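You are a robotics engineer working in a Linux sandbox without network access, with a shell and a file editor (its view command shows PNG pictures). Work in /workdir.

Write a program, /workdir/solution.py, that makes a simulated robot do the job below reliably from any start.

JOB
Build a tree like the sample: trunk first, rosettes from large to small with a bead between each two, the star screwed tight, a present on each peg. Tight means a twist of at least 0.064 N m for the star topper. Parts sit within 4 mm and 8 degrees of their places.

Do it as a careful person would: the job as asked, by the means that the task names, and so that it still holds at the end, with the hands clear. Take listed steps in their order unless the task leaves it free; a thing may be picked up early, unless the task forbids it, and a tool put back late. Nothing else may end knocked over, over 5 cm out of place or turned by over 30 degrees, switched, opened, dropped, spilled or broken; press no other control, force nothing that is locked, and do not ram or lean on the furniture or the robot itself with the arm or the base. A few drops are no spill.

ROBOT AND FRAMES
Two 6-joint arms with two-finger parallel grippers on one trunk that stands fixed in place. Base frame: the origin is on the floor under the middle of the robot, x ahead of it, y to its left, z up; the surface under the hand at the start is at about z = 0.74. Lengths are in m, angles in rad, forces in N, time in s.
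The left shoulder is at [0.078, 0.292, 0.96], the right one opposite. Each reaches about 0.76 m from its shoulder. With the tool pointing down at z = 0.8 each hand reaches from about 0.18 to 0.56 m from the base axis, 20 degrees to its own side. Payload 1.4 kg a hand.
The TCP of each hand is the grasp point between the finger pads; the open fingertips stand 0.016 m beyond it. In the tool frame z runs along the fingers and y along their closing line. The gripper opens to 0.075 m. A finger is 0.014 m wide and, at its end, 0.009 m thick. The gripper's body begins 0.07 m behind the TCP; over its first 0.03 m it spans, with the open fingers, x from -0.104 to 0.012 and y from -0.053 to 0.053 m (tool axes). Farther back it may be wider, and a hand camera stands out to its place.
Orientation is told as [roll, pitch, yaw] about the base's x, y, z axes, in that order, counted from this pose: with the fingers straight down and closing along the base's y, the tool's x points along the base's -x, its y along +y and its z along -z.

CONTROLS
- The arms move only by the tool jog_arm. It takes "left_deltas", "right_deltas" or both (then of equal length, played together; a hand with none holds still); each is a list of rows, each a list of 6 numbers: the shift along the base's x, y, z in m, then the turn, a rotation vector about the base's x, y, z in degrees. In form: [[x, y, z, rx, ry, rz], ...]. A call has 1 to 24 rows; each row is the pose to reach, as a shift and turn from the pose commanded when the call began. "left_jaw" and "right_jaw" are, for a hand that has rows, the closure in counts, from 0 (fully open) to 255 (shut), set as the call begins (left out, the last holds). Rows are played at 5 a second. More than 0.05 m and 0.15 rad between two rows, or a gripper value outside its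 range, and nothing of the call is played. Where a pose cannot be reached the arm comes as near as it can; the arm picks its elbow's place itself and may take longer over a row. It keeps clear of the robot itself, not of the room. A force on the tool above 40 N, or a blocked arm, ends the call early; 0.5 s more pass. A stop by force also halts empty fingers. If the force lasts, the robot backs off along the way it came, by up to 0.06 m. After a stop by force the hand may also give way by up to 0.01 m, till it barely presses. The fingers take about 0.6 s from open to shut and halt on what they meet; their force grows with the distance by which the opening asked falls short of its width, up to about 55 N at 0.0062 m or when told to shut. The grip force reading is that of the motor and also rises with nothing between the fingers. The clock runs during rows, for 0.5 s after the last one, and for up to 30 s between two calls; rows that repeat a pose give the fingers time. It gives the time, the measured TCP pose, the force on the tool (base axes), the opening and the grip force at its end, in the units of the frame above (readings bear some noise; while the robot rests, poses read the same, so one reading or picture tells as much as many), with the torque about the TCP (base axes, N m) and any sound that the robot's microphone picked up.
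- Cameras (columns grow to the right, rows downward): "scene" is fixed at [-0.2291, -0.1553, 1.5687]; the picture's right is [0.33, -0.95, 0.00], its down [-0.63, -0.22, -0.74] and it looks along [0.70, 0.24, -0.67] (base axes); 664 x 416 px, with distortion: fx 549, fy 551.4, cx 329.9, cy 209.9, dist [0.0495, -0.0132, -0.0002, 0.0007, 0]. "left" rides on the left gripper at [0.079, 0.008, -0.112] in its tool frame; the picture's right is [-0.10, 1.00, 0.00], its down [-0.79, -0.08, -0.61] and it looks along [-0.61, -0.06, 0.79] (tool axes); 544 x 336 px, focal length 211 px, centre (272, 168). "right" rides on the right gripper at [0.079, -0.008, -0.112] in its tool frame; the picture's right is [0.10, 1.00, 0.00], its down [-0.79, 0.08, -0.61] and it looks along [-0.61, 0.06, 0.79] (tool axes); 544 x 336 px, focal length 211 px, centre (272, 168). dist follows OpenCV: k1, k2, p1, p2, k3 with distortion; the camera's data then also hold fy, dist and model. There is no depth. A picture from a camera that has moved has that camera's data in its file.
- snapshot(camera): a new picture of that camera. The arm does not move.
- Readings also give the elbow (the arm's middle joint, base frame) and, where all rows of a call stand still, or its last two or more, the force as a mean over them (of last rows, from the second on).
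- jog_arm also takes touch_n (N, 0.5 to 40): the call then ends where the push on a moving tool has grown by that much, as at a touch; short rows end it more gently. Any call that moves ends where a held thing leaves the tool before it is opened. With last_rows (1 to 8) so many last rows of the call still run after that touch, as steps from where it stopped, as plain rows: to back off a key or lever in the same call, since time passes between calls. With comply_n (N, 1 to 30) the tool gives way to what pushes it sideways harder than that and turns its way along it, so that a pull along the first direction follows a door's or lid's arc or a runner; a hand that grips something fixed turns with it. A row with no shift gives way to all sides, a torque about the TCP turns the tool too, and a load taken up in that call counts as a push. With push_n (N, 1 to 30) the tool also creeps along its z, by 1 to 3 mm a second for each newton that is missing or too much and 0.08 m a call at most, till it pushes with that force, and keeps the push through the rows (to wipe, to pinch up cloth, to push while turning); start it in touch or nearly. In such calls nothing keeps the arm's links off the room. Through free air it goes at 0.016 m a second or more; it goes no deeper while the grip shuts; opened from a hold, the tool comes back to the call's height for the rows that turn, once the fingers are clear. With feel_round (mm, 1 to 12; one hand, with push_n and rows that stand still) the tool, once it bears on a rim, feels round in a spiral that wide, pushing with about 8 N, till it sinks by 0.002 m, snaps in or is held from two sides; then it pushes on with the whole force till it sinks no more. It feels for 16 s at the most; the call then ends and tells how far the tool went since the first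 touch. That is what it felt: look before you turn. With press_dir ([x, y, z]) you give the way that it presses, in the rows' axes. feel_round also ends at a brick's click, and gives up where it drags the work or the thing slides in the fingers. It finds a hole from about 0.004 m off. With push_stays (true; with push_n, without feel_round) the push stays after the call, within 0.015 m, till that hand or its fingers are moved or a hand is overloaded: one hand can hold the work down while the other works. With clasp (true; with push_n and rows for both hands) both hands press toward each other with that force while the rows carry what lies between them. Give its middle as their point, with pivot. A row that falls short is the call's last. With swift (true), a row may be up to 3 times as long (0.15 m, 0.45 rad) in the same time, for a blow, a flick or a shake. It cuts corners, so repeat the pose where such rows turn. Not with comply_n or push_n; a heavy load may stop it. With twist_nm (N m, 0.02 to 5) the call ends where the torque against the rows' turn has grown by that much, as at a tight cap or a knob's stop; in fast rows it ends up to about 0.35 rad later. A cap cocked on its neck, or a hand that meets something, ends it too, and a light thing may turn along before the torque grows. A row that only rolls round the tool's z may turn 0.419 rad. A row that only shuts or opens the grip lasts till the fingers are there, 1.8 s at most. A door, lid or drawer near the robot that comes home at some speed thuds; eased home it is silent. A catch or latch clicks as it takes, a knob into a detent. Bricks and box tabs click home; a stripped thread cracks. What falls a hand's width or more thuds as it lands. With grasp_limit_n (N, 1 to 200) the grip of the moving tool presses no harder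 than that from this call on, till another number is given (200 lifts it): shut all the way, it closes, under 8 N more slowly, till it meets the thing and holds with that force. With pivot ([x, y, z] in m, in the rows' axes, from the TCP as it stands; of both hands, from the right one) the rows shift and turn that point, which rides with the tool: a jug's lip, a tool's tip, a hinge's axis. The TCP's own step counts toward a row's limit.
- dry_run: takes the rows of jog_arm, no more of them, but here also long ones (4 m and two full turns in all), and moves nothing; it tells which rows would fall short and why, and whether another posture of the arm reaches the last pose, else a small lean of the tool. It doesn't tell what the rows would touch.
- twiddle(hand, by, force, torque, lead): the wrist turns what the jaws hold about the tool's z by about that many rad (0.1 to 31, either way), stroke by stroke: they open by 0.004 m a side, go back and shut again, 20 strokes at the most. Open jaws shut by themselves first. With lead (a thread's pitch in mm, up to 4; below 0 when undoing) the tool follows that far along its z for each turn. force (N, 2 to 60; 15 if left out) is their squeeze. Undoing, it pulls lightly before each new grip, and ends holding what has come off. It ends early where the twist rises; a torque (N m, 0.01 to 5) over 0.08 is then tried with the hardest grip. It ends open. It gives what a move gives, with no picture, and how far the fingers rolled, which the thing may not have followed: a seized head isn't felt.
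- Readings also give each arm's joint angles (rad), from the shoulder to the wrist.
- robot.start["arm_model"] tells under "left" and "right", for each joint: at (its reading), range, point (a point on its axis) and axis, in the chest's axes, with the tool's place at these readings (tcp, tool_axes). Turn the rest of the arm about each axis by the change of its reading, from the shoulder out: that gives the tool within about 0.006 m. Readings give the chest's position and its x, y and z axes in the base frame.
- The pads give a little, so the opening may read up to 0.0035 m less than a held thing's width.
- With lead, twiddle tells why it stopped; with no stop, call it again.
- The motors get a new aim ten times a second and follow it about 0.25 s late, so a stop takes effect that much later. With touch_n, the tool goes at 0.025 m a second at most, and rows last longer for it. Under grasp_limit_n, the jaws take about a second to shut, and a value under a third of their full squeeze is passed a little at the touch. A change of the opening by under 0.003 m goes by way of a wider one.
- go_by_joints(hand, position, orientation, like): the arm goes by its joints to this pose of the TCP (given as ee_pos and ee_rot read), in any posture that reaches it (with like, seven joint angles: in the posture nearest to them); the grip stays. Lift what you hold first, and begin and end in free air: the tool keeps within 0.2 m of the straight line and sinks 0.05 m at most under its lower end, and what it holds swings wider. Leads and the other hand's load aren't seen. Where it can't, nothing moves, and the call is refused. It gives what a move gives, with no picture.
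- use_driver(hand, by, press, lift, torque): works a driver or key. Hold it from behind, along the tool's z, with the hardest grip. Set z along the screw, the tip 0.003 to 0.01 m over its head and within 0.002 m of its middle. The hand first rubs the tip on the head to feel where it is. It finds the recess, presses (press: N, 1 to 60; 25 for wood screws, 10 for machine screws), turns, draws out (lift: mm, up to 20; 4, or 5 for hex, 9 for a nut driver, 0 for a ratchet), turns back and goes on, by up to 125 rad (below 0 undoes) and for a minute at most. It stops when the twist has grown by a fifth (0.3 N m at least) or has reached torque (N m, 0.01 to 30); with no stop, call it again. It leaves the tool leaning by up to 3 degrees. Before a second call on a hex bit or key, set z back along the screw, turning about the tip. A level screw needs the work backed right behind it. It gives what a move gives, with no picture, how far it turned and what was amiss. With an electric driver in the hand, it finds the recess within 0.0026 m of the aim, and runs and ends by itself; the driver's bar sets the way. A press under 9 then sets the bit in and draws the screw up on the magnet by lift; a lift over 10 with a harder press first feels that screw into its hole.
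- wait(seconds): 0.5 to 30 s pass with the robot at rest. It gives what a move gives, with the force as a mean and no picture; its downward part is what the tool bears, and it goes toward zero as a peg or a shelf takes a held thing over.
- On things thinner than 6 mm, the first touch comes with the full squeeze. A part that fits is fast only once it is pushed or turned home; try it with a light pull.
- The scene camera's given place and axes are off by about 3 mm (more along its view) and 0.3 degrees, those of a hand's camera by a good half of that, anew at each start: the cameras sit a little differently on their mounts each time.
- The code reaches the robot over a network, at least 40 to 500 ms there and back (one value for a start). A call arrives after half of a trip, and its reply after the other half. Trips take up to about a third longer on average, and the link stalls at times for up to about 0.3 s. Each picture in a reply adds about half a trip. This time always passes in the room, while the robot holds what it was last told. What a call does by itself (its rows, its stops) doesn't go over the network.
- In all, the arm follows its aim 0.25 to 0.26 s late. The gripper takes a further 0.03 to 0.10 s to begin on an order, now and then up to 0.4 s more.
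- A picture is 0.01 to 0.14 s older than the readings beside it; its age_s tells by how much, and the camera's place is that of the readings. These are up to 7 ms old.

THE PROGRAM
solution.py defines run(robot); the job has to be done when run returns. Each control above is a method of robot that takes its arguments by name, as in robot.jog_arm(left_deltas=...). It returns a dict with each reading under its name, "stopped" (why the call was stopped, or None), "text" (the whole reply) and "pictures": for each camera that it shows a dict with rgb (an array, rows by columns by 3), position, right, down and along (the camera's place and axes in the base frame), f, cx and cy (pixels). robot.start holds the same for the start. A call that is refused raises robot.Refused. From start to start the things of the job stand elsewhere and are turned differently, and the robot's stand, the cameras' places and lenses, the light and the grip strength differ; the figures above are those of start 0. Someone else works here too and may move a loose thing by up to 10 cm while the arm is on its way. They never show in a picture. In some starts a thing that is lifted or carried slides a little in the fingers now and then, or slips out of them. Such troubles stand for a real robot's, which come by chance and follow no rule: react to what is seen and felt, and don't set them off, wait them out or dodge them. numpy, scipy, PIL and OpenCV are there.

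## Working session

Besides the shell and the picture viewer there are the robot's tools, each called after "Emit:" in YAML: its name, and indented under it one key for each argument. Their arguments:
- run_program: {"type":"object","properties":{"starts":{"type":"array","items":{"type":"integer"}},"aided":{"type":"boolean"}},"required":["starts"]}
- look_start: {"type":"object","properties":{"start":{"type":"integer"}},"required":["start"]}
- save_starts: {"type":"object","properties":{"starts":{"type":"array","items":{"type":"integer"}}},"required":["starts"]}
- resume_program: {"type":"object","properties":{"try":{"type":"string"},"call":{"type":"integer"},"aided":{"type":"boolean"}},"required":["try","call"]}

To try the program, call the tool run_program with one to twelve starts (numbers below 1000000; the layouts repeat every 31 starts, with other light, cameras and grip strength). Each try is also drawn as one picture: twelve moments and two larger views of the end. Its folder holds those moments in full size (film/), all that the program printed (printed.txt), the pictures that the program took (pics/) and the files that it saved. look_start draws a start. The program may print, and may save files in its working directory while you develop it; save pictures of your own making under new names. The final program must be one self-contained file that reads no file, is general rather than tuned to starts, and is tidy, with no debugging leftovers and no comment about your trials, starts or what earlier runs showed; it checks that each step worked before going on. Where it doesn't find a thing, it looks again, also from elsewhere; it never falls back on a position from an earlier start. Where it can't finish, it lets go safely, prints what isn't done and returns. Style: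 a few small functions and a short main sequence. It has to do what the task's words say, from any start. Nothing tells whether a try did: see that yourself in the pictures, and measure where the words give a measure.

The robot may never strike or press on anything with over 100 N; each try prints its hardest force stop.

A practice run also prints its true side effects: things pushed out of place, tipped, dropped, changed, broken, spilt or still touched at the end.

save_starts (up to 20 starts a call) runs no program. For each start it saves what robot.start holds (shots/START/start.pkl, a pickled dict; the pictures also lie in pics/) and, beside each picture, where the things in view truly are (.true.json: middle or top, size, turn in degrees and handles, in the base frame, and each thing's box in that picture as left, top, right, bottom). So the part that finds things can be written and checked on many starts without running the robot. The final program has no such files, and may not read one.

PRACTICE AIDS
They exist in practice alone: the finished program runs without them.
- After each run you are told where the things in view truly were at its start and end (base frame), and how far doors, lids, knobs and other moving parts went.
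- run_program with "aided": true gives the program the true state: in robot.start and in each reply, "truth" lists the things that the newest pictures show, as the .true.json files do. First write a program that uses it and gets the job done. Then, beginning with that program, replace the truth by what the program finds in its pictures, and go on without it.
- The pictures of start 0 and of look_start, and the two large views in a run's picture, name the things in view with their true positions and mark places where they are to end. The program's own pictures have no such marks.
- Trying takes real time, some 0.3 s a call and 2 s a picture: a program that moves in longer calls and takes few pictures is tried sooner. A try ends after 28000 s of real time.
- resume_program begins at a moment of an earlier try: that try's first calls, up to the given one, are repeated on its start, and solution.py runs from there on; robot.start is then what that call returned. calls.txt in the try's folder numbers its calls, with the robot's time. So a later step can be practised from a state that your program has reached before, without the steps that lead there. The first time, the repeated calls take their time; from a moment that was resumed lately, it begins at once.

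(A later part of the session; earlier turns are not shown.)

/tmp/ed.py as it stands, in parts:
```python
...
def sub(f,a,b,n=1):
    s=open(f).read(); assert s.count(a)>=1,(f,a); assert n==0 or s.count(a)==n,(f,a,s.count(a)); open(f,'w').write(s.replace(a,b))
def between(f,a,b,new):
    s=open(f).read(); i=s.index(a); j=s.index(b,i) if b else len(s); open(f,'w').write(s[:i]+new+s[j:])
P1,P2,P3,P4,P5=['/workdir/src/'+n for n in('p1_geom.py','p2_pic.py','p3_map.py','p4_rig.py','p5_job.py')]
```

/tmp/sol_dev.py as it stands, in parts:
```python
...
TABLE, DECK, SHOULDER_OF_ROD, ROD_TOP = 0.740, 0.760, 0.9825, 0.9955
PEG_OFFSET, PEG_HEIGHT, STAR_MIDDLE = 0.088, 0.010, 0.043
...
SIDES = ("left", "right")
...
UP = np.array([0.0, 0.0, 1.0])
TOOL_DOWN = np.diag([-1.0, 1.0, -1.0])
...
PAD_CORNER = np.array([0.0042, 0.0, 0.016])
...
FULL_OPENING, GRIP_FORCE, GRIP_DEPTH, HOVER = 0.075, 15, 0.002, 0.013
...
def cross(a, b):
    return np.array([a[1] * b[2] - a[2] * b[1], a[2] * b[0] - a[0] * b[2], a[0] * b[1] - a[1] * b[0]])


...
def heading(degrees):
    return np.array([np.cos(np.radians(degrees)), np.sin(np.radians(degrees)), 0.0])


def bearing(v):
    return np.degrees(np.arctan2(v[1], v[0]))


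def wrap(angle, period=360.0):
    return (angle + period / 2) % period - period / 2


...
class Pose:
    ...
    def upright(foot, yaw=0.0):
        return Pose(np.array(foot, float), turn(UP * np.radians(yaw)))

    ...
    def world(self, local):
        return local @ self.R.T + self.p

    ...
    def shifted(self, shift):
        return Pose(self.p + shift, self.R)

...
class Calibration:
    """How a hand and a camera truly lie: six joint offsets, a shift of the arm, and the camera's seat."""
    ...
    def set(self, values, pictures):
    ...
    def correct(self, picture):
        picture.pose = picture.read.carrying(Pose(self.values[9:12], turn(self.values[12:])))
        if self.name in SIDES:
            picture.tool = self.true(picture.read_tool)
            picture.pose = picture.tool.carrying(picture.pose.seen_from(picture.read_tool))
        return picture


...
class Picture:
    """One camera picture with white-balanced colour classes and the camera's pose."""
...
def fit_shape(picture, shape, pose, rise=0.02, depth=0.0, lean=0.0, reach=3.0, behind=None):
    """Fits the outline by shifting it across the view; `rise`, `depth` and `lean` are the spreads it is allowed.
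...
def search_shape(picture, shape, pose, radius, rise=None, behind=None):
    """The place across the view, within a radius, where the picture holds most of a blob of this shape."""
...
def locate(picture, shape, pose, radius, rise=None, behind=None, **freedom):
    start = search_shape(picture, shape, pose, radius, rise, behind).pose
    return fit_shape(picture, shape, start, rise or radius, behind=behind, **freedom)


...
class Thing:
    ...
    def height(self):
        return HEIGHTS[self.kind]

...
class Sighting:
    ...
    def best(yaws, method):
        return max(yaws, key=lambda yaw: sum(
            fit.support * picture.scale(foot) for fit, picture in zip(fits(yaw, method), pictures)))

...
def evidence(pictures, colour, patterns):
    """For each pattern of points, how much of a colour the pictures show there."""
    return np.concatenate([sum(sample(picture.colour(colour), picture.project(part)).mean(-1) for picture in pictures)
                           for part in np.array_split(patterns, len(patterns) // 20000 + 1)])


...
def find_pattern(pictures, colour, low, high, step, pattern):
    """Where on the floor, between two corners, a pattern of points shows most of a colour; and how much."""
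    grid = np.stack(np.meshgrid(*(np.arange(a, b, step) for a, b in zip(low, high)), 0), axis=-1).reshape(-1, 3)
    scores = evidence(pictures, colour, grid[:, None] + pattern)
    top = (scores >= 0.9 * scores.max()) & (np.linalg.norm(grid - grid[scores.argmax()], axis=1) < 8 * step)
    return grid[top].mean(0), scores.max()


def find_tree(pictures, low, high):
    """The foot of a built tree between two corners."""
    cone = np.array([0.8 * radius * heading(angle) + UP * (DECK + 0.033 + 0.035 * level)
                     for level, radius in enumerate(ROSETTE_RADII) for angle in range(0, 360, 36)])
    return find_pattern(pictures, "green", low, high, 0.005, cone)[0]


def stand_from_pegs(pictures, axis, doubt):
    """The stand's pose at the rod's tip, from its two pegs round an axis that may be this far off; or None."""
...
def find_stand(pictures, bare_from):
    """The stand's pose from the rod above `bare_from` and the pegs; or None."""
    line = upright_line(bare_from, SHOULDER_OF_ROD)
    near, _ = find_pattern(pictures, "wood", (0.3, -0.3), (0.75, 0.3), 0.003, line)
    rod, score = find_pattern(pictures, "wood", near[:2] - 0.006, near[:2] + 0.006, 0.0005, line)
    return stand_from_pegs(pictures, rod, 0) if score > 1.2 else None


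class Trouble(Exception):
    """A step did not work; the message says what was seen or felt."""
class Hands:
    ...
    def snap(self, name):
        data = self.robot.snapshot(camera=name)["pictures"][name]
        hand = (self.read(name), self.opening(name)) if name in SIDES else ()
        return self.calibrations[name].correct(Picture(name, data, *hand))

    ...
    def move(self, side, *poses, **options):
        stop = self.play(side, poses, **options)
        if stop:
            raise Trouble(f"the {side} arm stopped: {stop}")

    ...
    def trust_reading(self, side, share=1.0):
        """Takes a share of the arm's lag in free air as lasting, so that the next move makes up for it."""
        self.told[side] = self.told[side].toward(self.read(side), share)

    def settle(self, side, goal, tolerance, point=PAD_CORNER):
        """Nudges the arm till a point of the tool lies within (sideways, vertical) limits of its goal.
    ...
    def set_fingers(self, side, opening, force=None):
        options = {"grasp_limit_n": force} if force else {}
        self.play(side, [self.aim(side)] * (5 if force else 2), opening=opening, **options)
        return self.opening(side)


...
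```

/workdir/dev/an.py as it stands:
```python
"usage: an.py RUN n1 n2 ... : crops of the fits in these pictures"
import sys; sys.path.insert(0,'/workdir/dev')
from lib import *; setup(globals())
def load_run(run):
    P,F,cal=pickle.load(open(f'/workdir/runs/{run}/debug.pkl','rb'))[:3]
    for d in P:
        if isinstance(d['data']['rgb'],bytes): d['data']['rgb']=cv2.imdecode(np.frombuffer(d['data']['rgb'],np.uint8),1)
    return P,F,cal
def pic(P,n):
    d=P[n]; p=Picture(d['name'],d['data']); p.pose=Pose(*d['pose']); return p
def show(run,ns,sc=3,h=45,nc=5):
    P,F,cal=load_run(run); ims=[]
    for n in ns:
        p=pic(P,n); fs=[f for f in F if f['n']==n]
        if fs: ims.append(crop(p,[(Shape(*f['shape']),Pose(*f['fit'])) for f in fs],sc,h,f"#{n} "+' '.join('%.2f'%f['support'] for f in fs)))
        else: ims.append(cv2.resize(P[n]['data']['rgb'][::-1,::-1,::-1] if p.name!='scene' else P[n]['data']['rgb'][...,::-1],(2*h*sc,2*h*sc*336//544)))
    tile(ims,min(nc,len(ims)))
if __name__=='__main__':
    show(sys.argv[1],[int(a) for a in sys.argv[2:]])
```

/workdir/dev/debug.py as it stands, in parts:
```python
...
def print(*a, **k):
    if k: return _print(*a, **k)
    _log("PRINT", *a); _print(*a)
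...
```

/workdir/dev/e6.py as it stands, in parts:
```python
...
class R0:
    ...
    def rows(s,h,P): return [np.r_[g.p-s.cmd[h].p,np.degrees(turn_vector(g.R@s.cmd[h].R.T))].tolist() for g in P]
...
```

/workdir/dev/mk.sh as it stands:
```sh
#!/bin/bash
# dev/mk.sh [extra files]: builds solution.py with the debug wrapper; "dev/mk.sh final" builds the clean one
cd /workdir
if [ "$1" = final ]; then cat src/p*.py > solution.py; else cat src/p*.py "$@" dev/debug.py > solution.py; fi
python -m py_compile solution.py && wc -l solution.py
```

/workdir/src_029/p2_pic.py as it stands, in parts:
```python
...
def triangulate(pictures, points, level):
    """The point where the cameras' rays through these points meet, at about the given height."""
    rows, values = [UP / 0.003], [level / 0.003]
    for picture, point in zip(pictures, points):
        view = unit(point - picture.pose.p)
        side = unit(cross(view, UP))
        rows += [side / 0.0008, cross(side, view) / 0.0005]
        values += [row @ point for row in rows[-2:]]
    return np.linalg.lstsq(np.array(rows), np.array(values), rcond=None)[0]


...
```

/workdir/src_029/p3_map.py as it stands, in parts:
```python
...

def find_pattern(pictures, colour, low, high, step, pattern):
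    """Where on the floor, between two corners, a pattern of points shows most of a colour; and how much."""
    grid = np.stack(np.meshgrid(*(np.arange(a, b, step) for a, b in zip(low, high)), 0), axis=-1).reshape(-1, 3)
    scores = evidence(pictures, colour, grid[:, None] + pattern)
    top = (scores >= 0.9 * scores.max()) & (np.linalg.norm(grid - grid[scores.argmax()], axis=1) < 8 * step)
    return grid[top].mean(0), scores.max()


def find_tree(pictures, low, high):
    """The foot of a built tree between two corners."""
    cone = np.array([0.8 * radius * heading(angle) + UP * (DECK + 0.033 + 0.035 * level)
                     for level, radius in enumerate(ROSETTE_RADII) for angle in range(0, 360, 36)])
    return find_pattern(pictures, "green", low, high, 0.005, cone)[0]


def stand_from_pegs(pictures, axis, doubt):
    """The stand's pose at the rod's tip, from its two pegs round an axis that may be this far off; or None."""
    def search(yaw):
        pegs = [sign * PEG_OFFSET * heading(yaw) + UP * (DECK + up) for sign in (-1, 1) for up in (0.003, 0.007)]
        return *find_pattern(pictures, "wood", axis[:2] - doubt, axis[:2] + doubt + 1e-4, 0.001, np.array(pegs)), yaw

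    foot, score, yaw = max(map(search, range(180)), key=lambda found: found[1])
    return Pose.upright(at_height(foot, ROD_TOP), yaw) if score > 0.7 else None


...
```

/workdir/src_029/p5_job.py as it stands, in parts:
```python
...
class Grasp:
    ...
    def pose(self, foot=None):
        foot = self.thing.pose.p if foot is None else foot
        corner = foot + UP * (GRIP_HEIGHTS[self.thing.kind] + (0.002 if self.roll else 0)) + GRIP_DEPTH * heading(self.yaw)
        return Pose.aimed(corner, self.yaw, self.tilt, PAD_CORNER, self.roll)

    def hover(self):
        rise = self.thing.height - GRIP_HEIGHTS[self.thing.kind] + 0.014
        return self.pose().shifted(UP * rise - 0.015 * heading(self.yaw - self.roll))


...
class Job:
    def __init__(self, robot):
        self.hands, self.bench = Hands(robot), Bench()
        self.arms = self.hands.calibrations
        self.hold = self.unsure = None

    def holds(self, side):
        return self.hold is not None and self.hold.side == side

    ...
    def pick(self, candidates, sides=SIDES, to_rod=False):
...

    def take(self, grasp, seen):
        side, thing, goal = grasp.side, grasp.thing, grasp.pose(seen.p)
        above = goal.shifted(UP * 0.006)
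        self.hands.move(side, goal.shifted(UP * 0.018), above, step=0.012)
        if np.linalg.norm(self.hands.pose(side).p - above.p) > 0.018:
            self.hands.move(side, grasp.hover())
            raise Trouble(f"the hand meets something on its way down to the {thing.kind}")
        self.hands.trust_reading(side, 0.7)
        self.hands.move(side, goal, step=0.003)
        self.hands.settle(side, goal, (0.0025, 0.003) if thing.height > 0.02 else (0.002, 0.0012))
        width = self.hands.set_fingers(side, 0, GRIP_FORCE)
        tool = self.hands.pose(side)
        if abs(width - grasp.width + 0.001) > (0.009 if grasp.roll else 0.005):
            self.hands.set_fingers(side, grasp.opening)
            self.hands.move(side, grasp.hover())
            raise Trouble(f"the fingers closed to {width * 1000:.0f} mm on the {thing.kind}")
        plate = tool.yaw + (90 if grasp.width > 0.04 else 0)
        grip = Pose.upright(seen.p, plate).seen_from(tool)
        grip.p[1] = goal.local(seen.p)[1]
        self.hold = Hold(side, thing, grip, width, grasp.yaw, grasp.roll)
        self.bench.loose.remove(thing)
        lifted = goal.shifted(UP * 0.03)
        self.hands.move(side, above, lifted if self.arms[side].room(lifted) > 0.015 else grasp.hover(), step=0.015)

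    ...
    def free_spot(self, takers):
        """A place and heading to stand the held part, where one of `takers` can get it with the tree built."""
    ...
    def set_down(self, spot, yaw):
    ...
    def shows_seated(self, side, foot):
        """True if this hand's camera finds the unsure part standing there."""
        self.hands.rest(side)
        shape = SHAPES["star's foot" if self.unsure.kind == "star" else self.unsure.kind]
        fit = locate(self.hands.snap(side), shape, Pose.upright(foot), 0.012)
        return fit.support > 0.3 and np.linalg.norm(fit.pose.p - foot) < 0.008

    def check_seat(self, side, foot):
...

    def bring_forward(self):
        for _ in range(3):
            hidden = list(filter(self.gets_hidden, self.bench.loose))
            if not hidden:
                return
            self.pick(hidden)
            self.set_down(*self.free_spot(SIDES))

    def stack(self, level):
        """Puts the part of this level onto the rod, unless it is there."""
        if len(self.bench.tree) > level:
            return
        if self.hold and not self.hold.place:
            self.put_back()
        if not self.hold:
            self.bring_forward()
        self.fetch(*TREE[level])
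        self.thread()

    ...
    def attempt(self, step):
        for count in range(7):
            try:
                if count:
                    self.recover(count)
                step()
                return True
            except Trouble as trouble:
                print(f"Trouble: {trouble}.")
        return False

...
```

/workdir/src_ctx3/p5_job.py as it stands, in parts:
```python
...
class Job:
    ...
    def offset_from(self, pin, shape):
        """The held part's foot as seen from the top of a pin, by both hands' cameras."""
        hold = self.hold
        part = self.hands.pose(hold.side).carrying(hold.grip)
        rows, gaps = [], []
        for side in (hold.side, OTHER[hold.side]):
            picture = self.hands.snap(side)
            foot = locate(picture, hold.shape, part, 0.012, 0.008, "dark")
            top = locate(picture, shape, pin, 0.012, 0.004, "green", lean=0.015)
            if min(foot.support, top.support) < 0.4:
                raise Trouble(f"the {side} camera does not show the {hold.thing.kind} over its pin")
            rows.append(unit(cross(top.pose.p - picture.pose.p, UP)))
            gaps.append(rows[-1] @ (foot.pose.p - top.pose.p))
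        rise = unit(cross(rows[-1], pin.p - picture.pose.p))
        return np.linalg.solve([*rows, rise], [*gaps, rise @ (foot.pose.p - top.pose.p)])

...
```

```bash
cd /workdir
cat > /tmp/e1.py <<'EOF'
import sys; sys.path.insert(0,'/tmp')
from ed import *
# both pegs have to show
between(P3,'def find_pattern(','def find_tree(','''def find_pattern(pictures, colour, low, high, step, *patterns):
    """Where on the floor, between two corners, all these patterns of points show most of a colour; and how much."""
    grid = np.stack(np.meshgrid(*(np.arange(a, b, step) for a, b in zip(low, high)), 0), axis=-1).reshape(-1, 3)
    scores = np.min([evidence(pictures, colour, grid[:, None] + pattern) for pattern in patterns], axis=0)
    top = (scores >= 0.9 * scores.max()) & (np.linalg.norm(grid - grid[scores.argmax()], axis=1) < 8 * step)
    return grid[top].mean(0), scores.max()


''')
sub(P3,'''        pegs = [sign * PEG_OFFSET * heading(yaw) + UP * (DECK + up) for sign in (-1, 1) for up in (0.003, 0.007)]
        return *find_pattern(pictures, "wood", axis[:2] - doubt, axis[:2] + doubt + 1e-4, 0.001, np.array(pegs)), yaw
''','''        pegs = [sign * PEG_OFFSET * heading(yaw) + np.outer([DECK + 0.003, DECK + 0.007], UP) for sign in (-1, 1)]
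        return *find_pattern(pictures, "wood", axis[:2] - doubt, axis[:2] + doubt + 1e-4, 0.001, *pegs), yaw
''')
sub(P3,'yaw) if score > 0.7 else None','yaw) if score > 0.3 else None')
sub(P2,'''    """The point where the cameras' rays through these points meet, at about the given height."""''',
 '''    """The point where the cameras' rays through these points meet, at about their distance and the given height."""''')
sub(P2,'''        rows += [side / 0.0008, cross(side, view) / 0.0005]
        values += [row @ point for row in rows[-2:]]''','''        rows += [side / 0.0008, cross(side, view) / 0.0005, view / 0.005]
        values += [row @ point for row in rows[-3:]]''')
sub(P5,'''        fit = locate(self.hands.snap(side), shape, Pose.upright(foot), 0.012)
        return fit.support > 0.3 and np.linalg.norm(fit.pose.p - foot) < 0.008
''','''        picture = self.hands.snap(side)
        blob = search_shape(picture, shape, Pose.upright(foot), 0.012)
        fit = fit_shape(picture, shape, blob.pose, 0.012)
        return blob.support + fit.support > 0.9 and np.linalg.norm(fit.pose.p - foot) < 0.008
''')
between(P5,'    def take(self','        tool = self.hands.pose(side)','''    def back_off(self, grasp, why):
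        self.hands.set_fingers(grasp.side, grasp.opening)
        for _ in range(2):
            self.hands.move(grasp.side, grasp.hover())
            self.hands.trust_reading(grasp.side)
        raise Trouble(why)

    def take(self, grasp, seen):
        side, thing, goal = grasp.side, grasp.thing, grasp.pose(seen.p)
        above = goal.shifted(UP * 0.006)
        self.hands.move(side, goal.shifted(UP * 0.018), above, step=0.012)
        if np.linalg.norm(self.hands.pose(side).p - above.p) < 0.018:
            self.hands.trust_reading(side, 0.7)
            self.hands.move(side, goal, step=0.003)
            self.hands.settle(side, goal, (0.0025, 0.003) if thing.height > 0.02 else (0.002, 0.0012))
        if self.hands.pose(side).world(PAD_CORNER)[2] > goal.world(PAD_CORNER)[2] + 0.0065:
            self.back_off(grasp, f"the hand does not get down to the {thing.kind}")
        width = self.hands.set_fingers(side, 0, GRIP_FORCE)
''')
sub(P5,'''            self.hands.set_fingers(side, grasp.opening)
            self.hands.move(side, grasp.hover())
            raise Trouble(f"the fingers closed to {width * 1000:.0f} mm on the {thing.kind}")
''','''            self.back_off(grasp, f"the fingers closed to {width * 1000:.0f} mm on the {thing.kind}")
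''')
between(P5,'    def bring_forward(self','    def stack(self','''    def bring_forward(self):
        """Moves parts out from behind the stand, as long as there are tries left for that."""
        while self.moves_left and (hidden := list(filter(self.gets_hidden, self.bench.loose))):
            self.moves_left -= 1
            self.pick(hidden)
            self.set_down(*self.free_spot(SIDES))

''')
sub(P5,'''        self.hold = self.unsure = None

    def holds''','''        self.hold = self.unsure = None
        self.moves_left = 7

    def holds''')
sub(P5,'for count in range(7):','for count in range(10):')
EOF
cat dev/ed.py; python /tmp/e1.py; dev/mk.sh; sed -n '/def take/,/def part_from/p' src/p5_job.py
cat > dev/r9.py <<'EOF'
"stand pose from each survey of a run"
import sys,glob; sys.path.insert(0,'/workdir/dev')
from an import *
M=sys.modules['sol']
for d in sorted(glob.glob(f'/workdir/runs/{sys.argv[1]}_start*')):
    run=d.split('/')[-1]; P,F,cal=load_run(run); C={n:Calibration(n) for n in cal}
    for n in cal: C[n].set(cal[n],[])
    def pc(k):
        d=P[k]; s=d['state']; n=d['name']
        hand=(Pose(np.array(s[n+'_ee_pos']),Rotation.from_euler('xyz',s[n+'_ee_rot']).as_matrix()@TOOL_DOWN),s[n+'_gripper_width']) if n!='scene' else ()
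        return C[n].correct(Picture(n,d['data'],*hand))
    ns=[k for k,p in enumerate(P) if p['name']=='scene']; out=[]
    for n in ns:
        tr=[t for t in P[n]['truth'] if t['name']=='tree stand'][0]; zs=[t['centre'][2] for t in P[n]['truth'] if t['name'] in('star topper','round present')]
        if n==ns[0] or max(zs)>1 and not any(.77<z<.8 for z in zs):
            ps=[pc(k) for k in range(n-6,n+1)]; c=np.array(tr['centre']); best=[0]
            fp=find_pattern
            def spy(*a):
                r=fp(*a)
                if len(a)==7: best[0]=max(best[0],r[1])
                return r
            M.find_pattern=spy
            st=find_stand(ps,DECK+.01) if n==ns[0] else stand_from_pegs(ps,find_tree(ps,c[:2]-.11,c[:2]+.11),.007); M.find_pattern=fp
            out.append('None' if st is None else '%s yaw %+.0f score %.1f'%(((st.p-c)[:2]*1e3).round(1),wrap(bearing(st.R[:,0])-tr['yaw'],180),best[0]))
    print(run,out)
EOF
OMP_NUM_THREADS=1 python dev/r9.py 029
```

```text
import re
def sub(f,a,b,n=1):
    s=open(f).read(); assert s.count(a)>=1,(f,a); assert n==0 or s.count(a)==n,(f,a,s.count(a)); open(f,'w').write(s.replace(a,b))
def between(f,a,b,new):
    s=open(f).read(); i=s.index(a); j=s.index(b,i) if b else len(s); open(f,'w').write(s[:i]+new+s[j:])
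P1,P2,P3,P4,P5=['/workdir/src/'+n for n in('p1_geom.py','p2_pic.py','p3_map.py','p4_rig.py','p5_job.py')]
1669 solution.py
    def take(self, grasp, seen):
        side, thing, goal = grasp.side, grasp.thing, grasp.pose(seen.p)
        above = goal.shifted(UP * 0.006)
        self.hands.move(side, goal.shifted(UP * 0.018), above, step=0.012)
        if np.linalg.norm(self.hands.pose(side).p - above.p) < 0.018:
            self.hands.trust_reading(side, 0.7)
            self.hands.move(side, goal, step=0.003)
            self.hands.settle(side, goal, (0.0025, 0.003) if thing.height > 0.02 else (0.002, 0.0012))
        if self.hands.pose(side).world(PAD_CORNER)[2] > goal.world(PAD_CORNER)[2] + 0.0065:
            self.back_off(grasp, f"the hand does not get down to the {thing.kind}")
        width = self.hands.set_fingers(side, 0, GRIP_FORCE)
        tool = self.hands.pose(side)
        if abs(width - grasp.width + 0.001) > (0.009 if grasp.roll else 0.005):
            self.back_off(grasp, f"the fingers closed to {width * 1000:.0f} mm on the {thing.kind}")
        plate = tool.yaw + (90 if grasp.width > 0.04 else 0)
        grip = Pose.upright(seen.p, plate).seen_from(tool)
        grip.p[1] = goal.local(seen.p)[1]
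        self.hold = Hold(side, thing, grip, width, grasp.yaw, grasp.roll)
        self.bench.loose.remove(thing)
        lifted = goal.shifted(UP * 0.03)
        self.hands.move(side, above, lifted if self.arms[side].room(lifted) > 0.015 else grasp.hover(), step=0.015)

    def part_from(self):
029_start156 ['[-1.3 -0.4] yaw +1 score 0.0', '[-3.5  0. ] yaw -1 score 0.0']
029_start160 ['[-1.9 -1.6] yaw +0 score 0.0']
029_start164 ['[-0.7  0. ] yaw +0 score 0.0', '[-5.  -0.5] yaw -1 score 0.0']
029_start173 ['[-2.2  4.1] yaw +1 score 0.0', '[-4.5  4. ] yaw -1 score 0.0']
029_start174 ['[0.4 0.3] yaw +0 score 0.0', '[-1.6  1. ] yaw +0 score 0.0']
029_start177 ['[-1.5 -0.6] yaw +1 score 0.0', '[-4. -2.] yaw +0 score 0.0']
029_start179 ['[-1.1  0.3] yaw +0 score 0.0', '[-1.4  0. ] yaw -1 score 0.0']
029_start181 ['[-0.4 -0.5] yaw +0 score 0.0', '[-3.3 -0.1] yaw -1 score 0.0']
029_start183 ['[-2.9  0.5] yaw +0 score 0.0', '[-5.4  0.2] yaw -1 score 0.0']
029_start184 ['[-2.7  0.9] yaw +0 score 0.0', '[-3.9  0.8] yaw -1 score 0.0']
029_start76 ['[-5.3  1.3] yaw -1 score 0.0', '[-8.5  0.5] yaw +0 score 0.0']
029_start78 ['[ 1.6 -1. ] yaw +1 score 0.0']
```

```bash
cd /workdir; for f in $(grep -l "left the tool" runs/0{18,19,20,21,22,23,24,25,27,28,29}_*/log.txt 2>/dev/null); do echo $f; n=$(grep -n "left the tool" $f | head -1 | cut -d: -f1); head -$n $f | grep -E "TAKE|took" | tail -2 | cut -c1-120; sed -n "$((n-1)),$((n+1))p" $f | cut -c1-170; done; echo; grep -h " grip " runs/0{18,19,21,29}_*/log.txt | python -c "
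import sys,ast,numpy as np
for l in sys.stdin:
    v=np.array(ast.literal_eval(l[l.index('['):]))
    if np.linalg.norm(v)>4.5: print(l.strip())"
```

```text
runs/018_start41/log.txt
 334.2 TAKE bead r11 right yaw-1 tilt 47 gap 16 [330.8, 115.9, 745.8] call 172
 342.9 took; width 19.6 foot-corner [-3.0, -4.5, -4.3]
 342.9 took; width 19.6 foot-corner [-3.0, -4.5, -4.3]
 342.9 CALL 177 jog_arm stopped: stopped in row 8 (right hand): the held thing left the tool; the commanded pose is now the measured one heard: None []
 345.6       play 177 r at [376.6, 56.0, 993.3] yt 48 48 lag [0.0, 0.0, 0.0] w 0.0 F [0.1, -0.2, -0.4] Tz -0.03 stopped in row 8 (right hand): the held thing left the too
runs/021_start76/log.txt
 566.4 TAKE bead r11 left yaw+0 tilt 47 gap 16 [378.1, 52.5, 736.6] call 305
 575.2 took; width 21.2 foot-corner [-2.9, 2.2, -3.2]
 580.1       play 311 r at [359.0, -382.1, 1095.8] yt -15 43 lag [1.4, -0.1, 0.4] w 33.9 F [-0.1, 1.2, -0.8] Tz -0.06 
 580.1 CALL 312 jog_arm stopped: stopped in row 9 (left hand): the held thing left the tool; the commanded pose is now the measured one heard: None []
 583.1       play 312 l at [476.3, -6.1, 1003.1] yt -37 48 lag [0.0, 0.0, 0.0] w 0.2 F [-0.2, -0.4, -0.7] Tz 0.03 stopped in row 9 (left hand): the held thing left the to
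runs/025_start98/log.txt
 113.1 TAKE present r14 right yaw+15 tilt 60 roll -15 gap 3 room -2 [727.5, -0.0, 739.9] call 57
 175.3 TAKE present r14 right yaw+15 tilt 60 roll -15 gap 3 room 0 [726.2, -1.6, 740.4] call 89
 200.7       play 102 r at [725.2, -1.6, 758.7] yt 46 59 lag [-0.4, 0.6, 0.3] w 45.9 F [2.5, 0.6, -1.5] Tz 0.0 
 200.7 CALL 103 jog_arm stopped: stopped in row 1 (right hand): the held thing left the tool; the commanded pose is now the measured one heard: None []
 203.0       play 103 r at [725.2, -2.5, 757.4] yt 46 59 lag [0.0, 0.0, 0.0] w 13.5 F [-5.3, -1.4, 1.4] Tz 0.04 stopped in row 1 (right hand): the held thing left the too
runs/029_start177/log.txt
  52.5 TAKE trunk r15 left yaw+0 tilt 50 roll 0 gap 17 room 72 [372.2, -247.3, 746.9] call 25
  60.3 took; width 27.6 foot-corner [-2.0, 3.5, -11.9]
  78.7 sink trunk True lean 0 z: -9 -19 -30
  78.7 CALL 45 jog_arm stopped: stopped in row 16 (left hand): the held thing left the tool; the commanded pose is now the measured one heard: thud []
  82.6       play 45 l at [516.2, -62.7, 871.2] yt -39 59 lag [0.0, 0.0, 0.0] w 7.8 F [2.7, -1.6, 0.4] Tz 0.01 stopped in row 16 (left hand): the held thing left the tool

807.5 grip star True 0.92 [-2.1, -2.0, -5.2]
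914.0 grip star True 0.93 [-1.7, -1.3, -4.4]
```

```bash
cd /workdir; ls; wc -l src/*.py
```

```text
__pycache__
dev
pics
runs
shots
solution.py
src
src_017
src_018
src_019
src_021
src_029
src_ctx3
start0
  296 src/p1_geom.py
  248 src/p2_pic.py
  224 src/p3_map.py
  183 src/p4_rig.py
  644 src/p5_job.py
 1595 total
```

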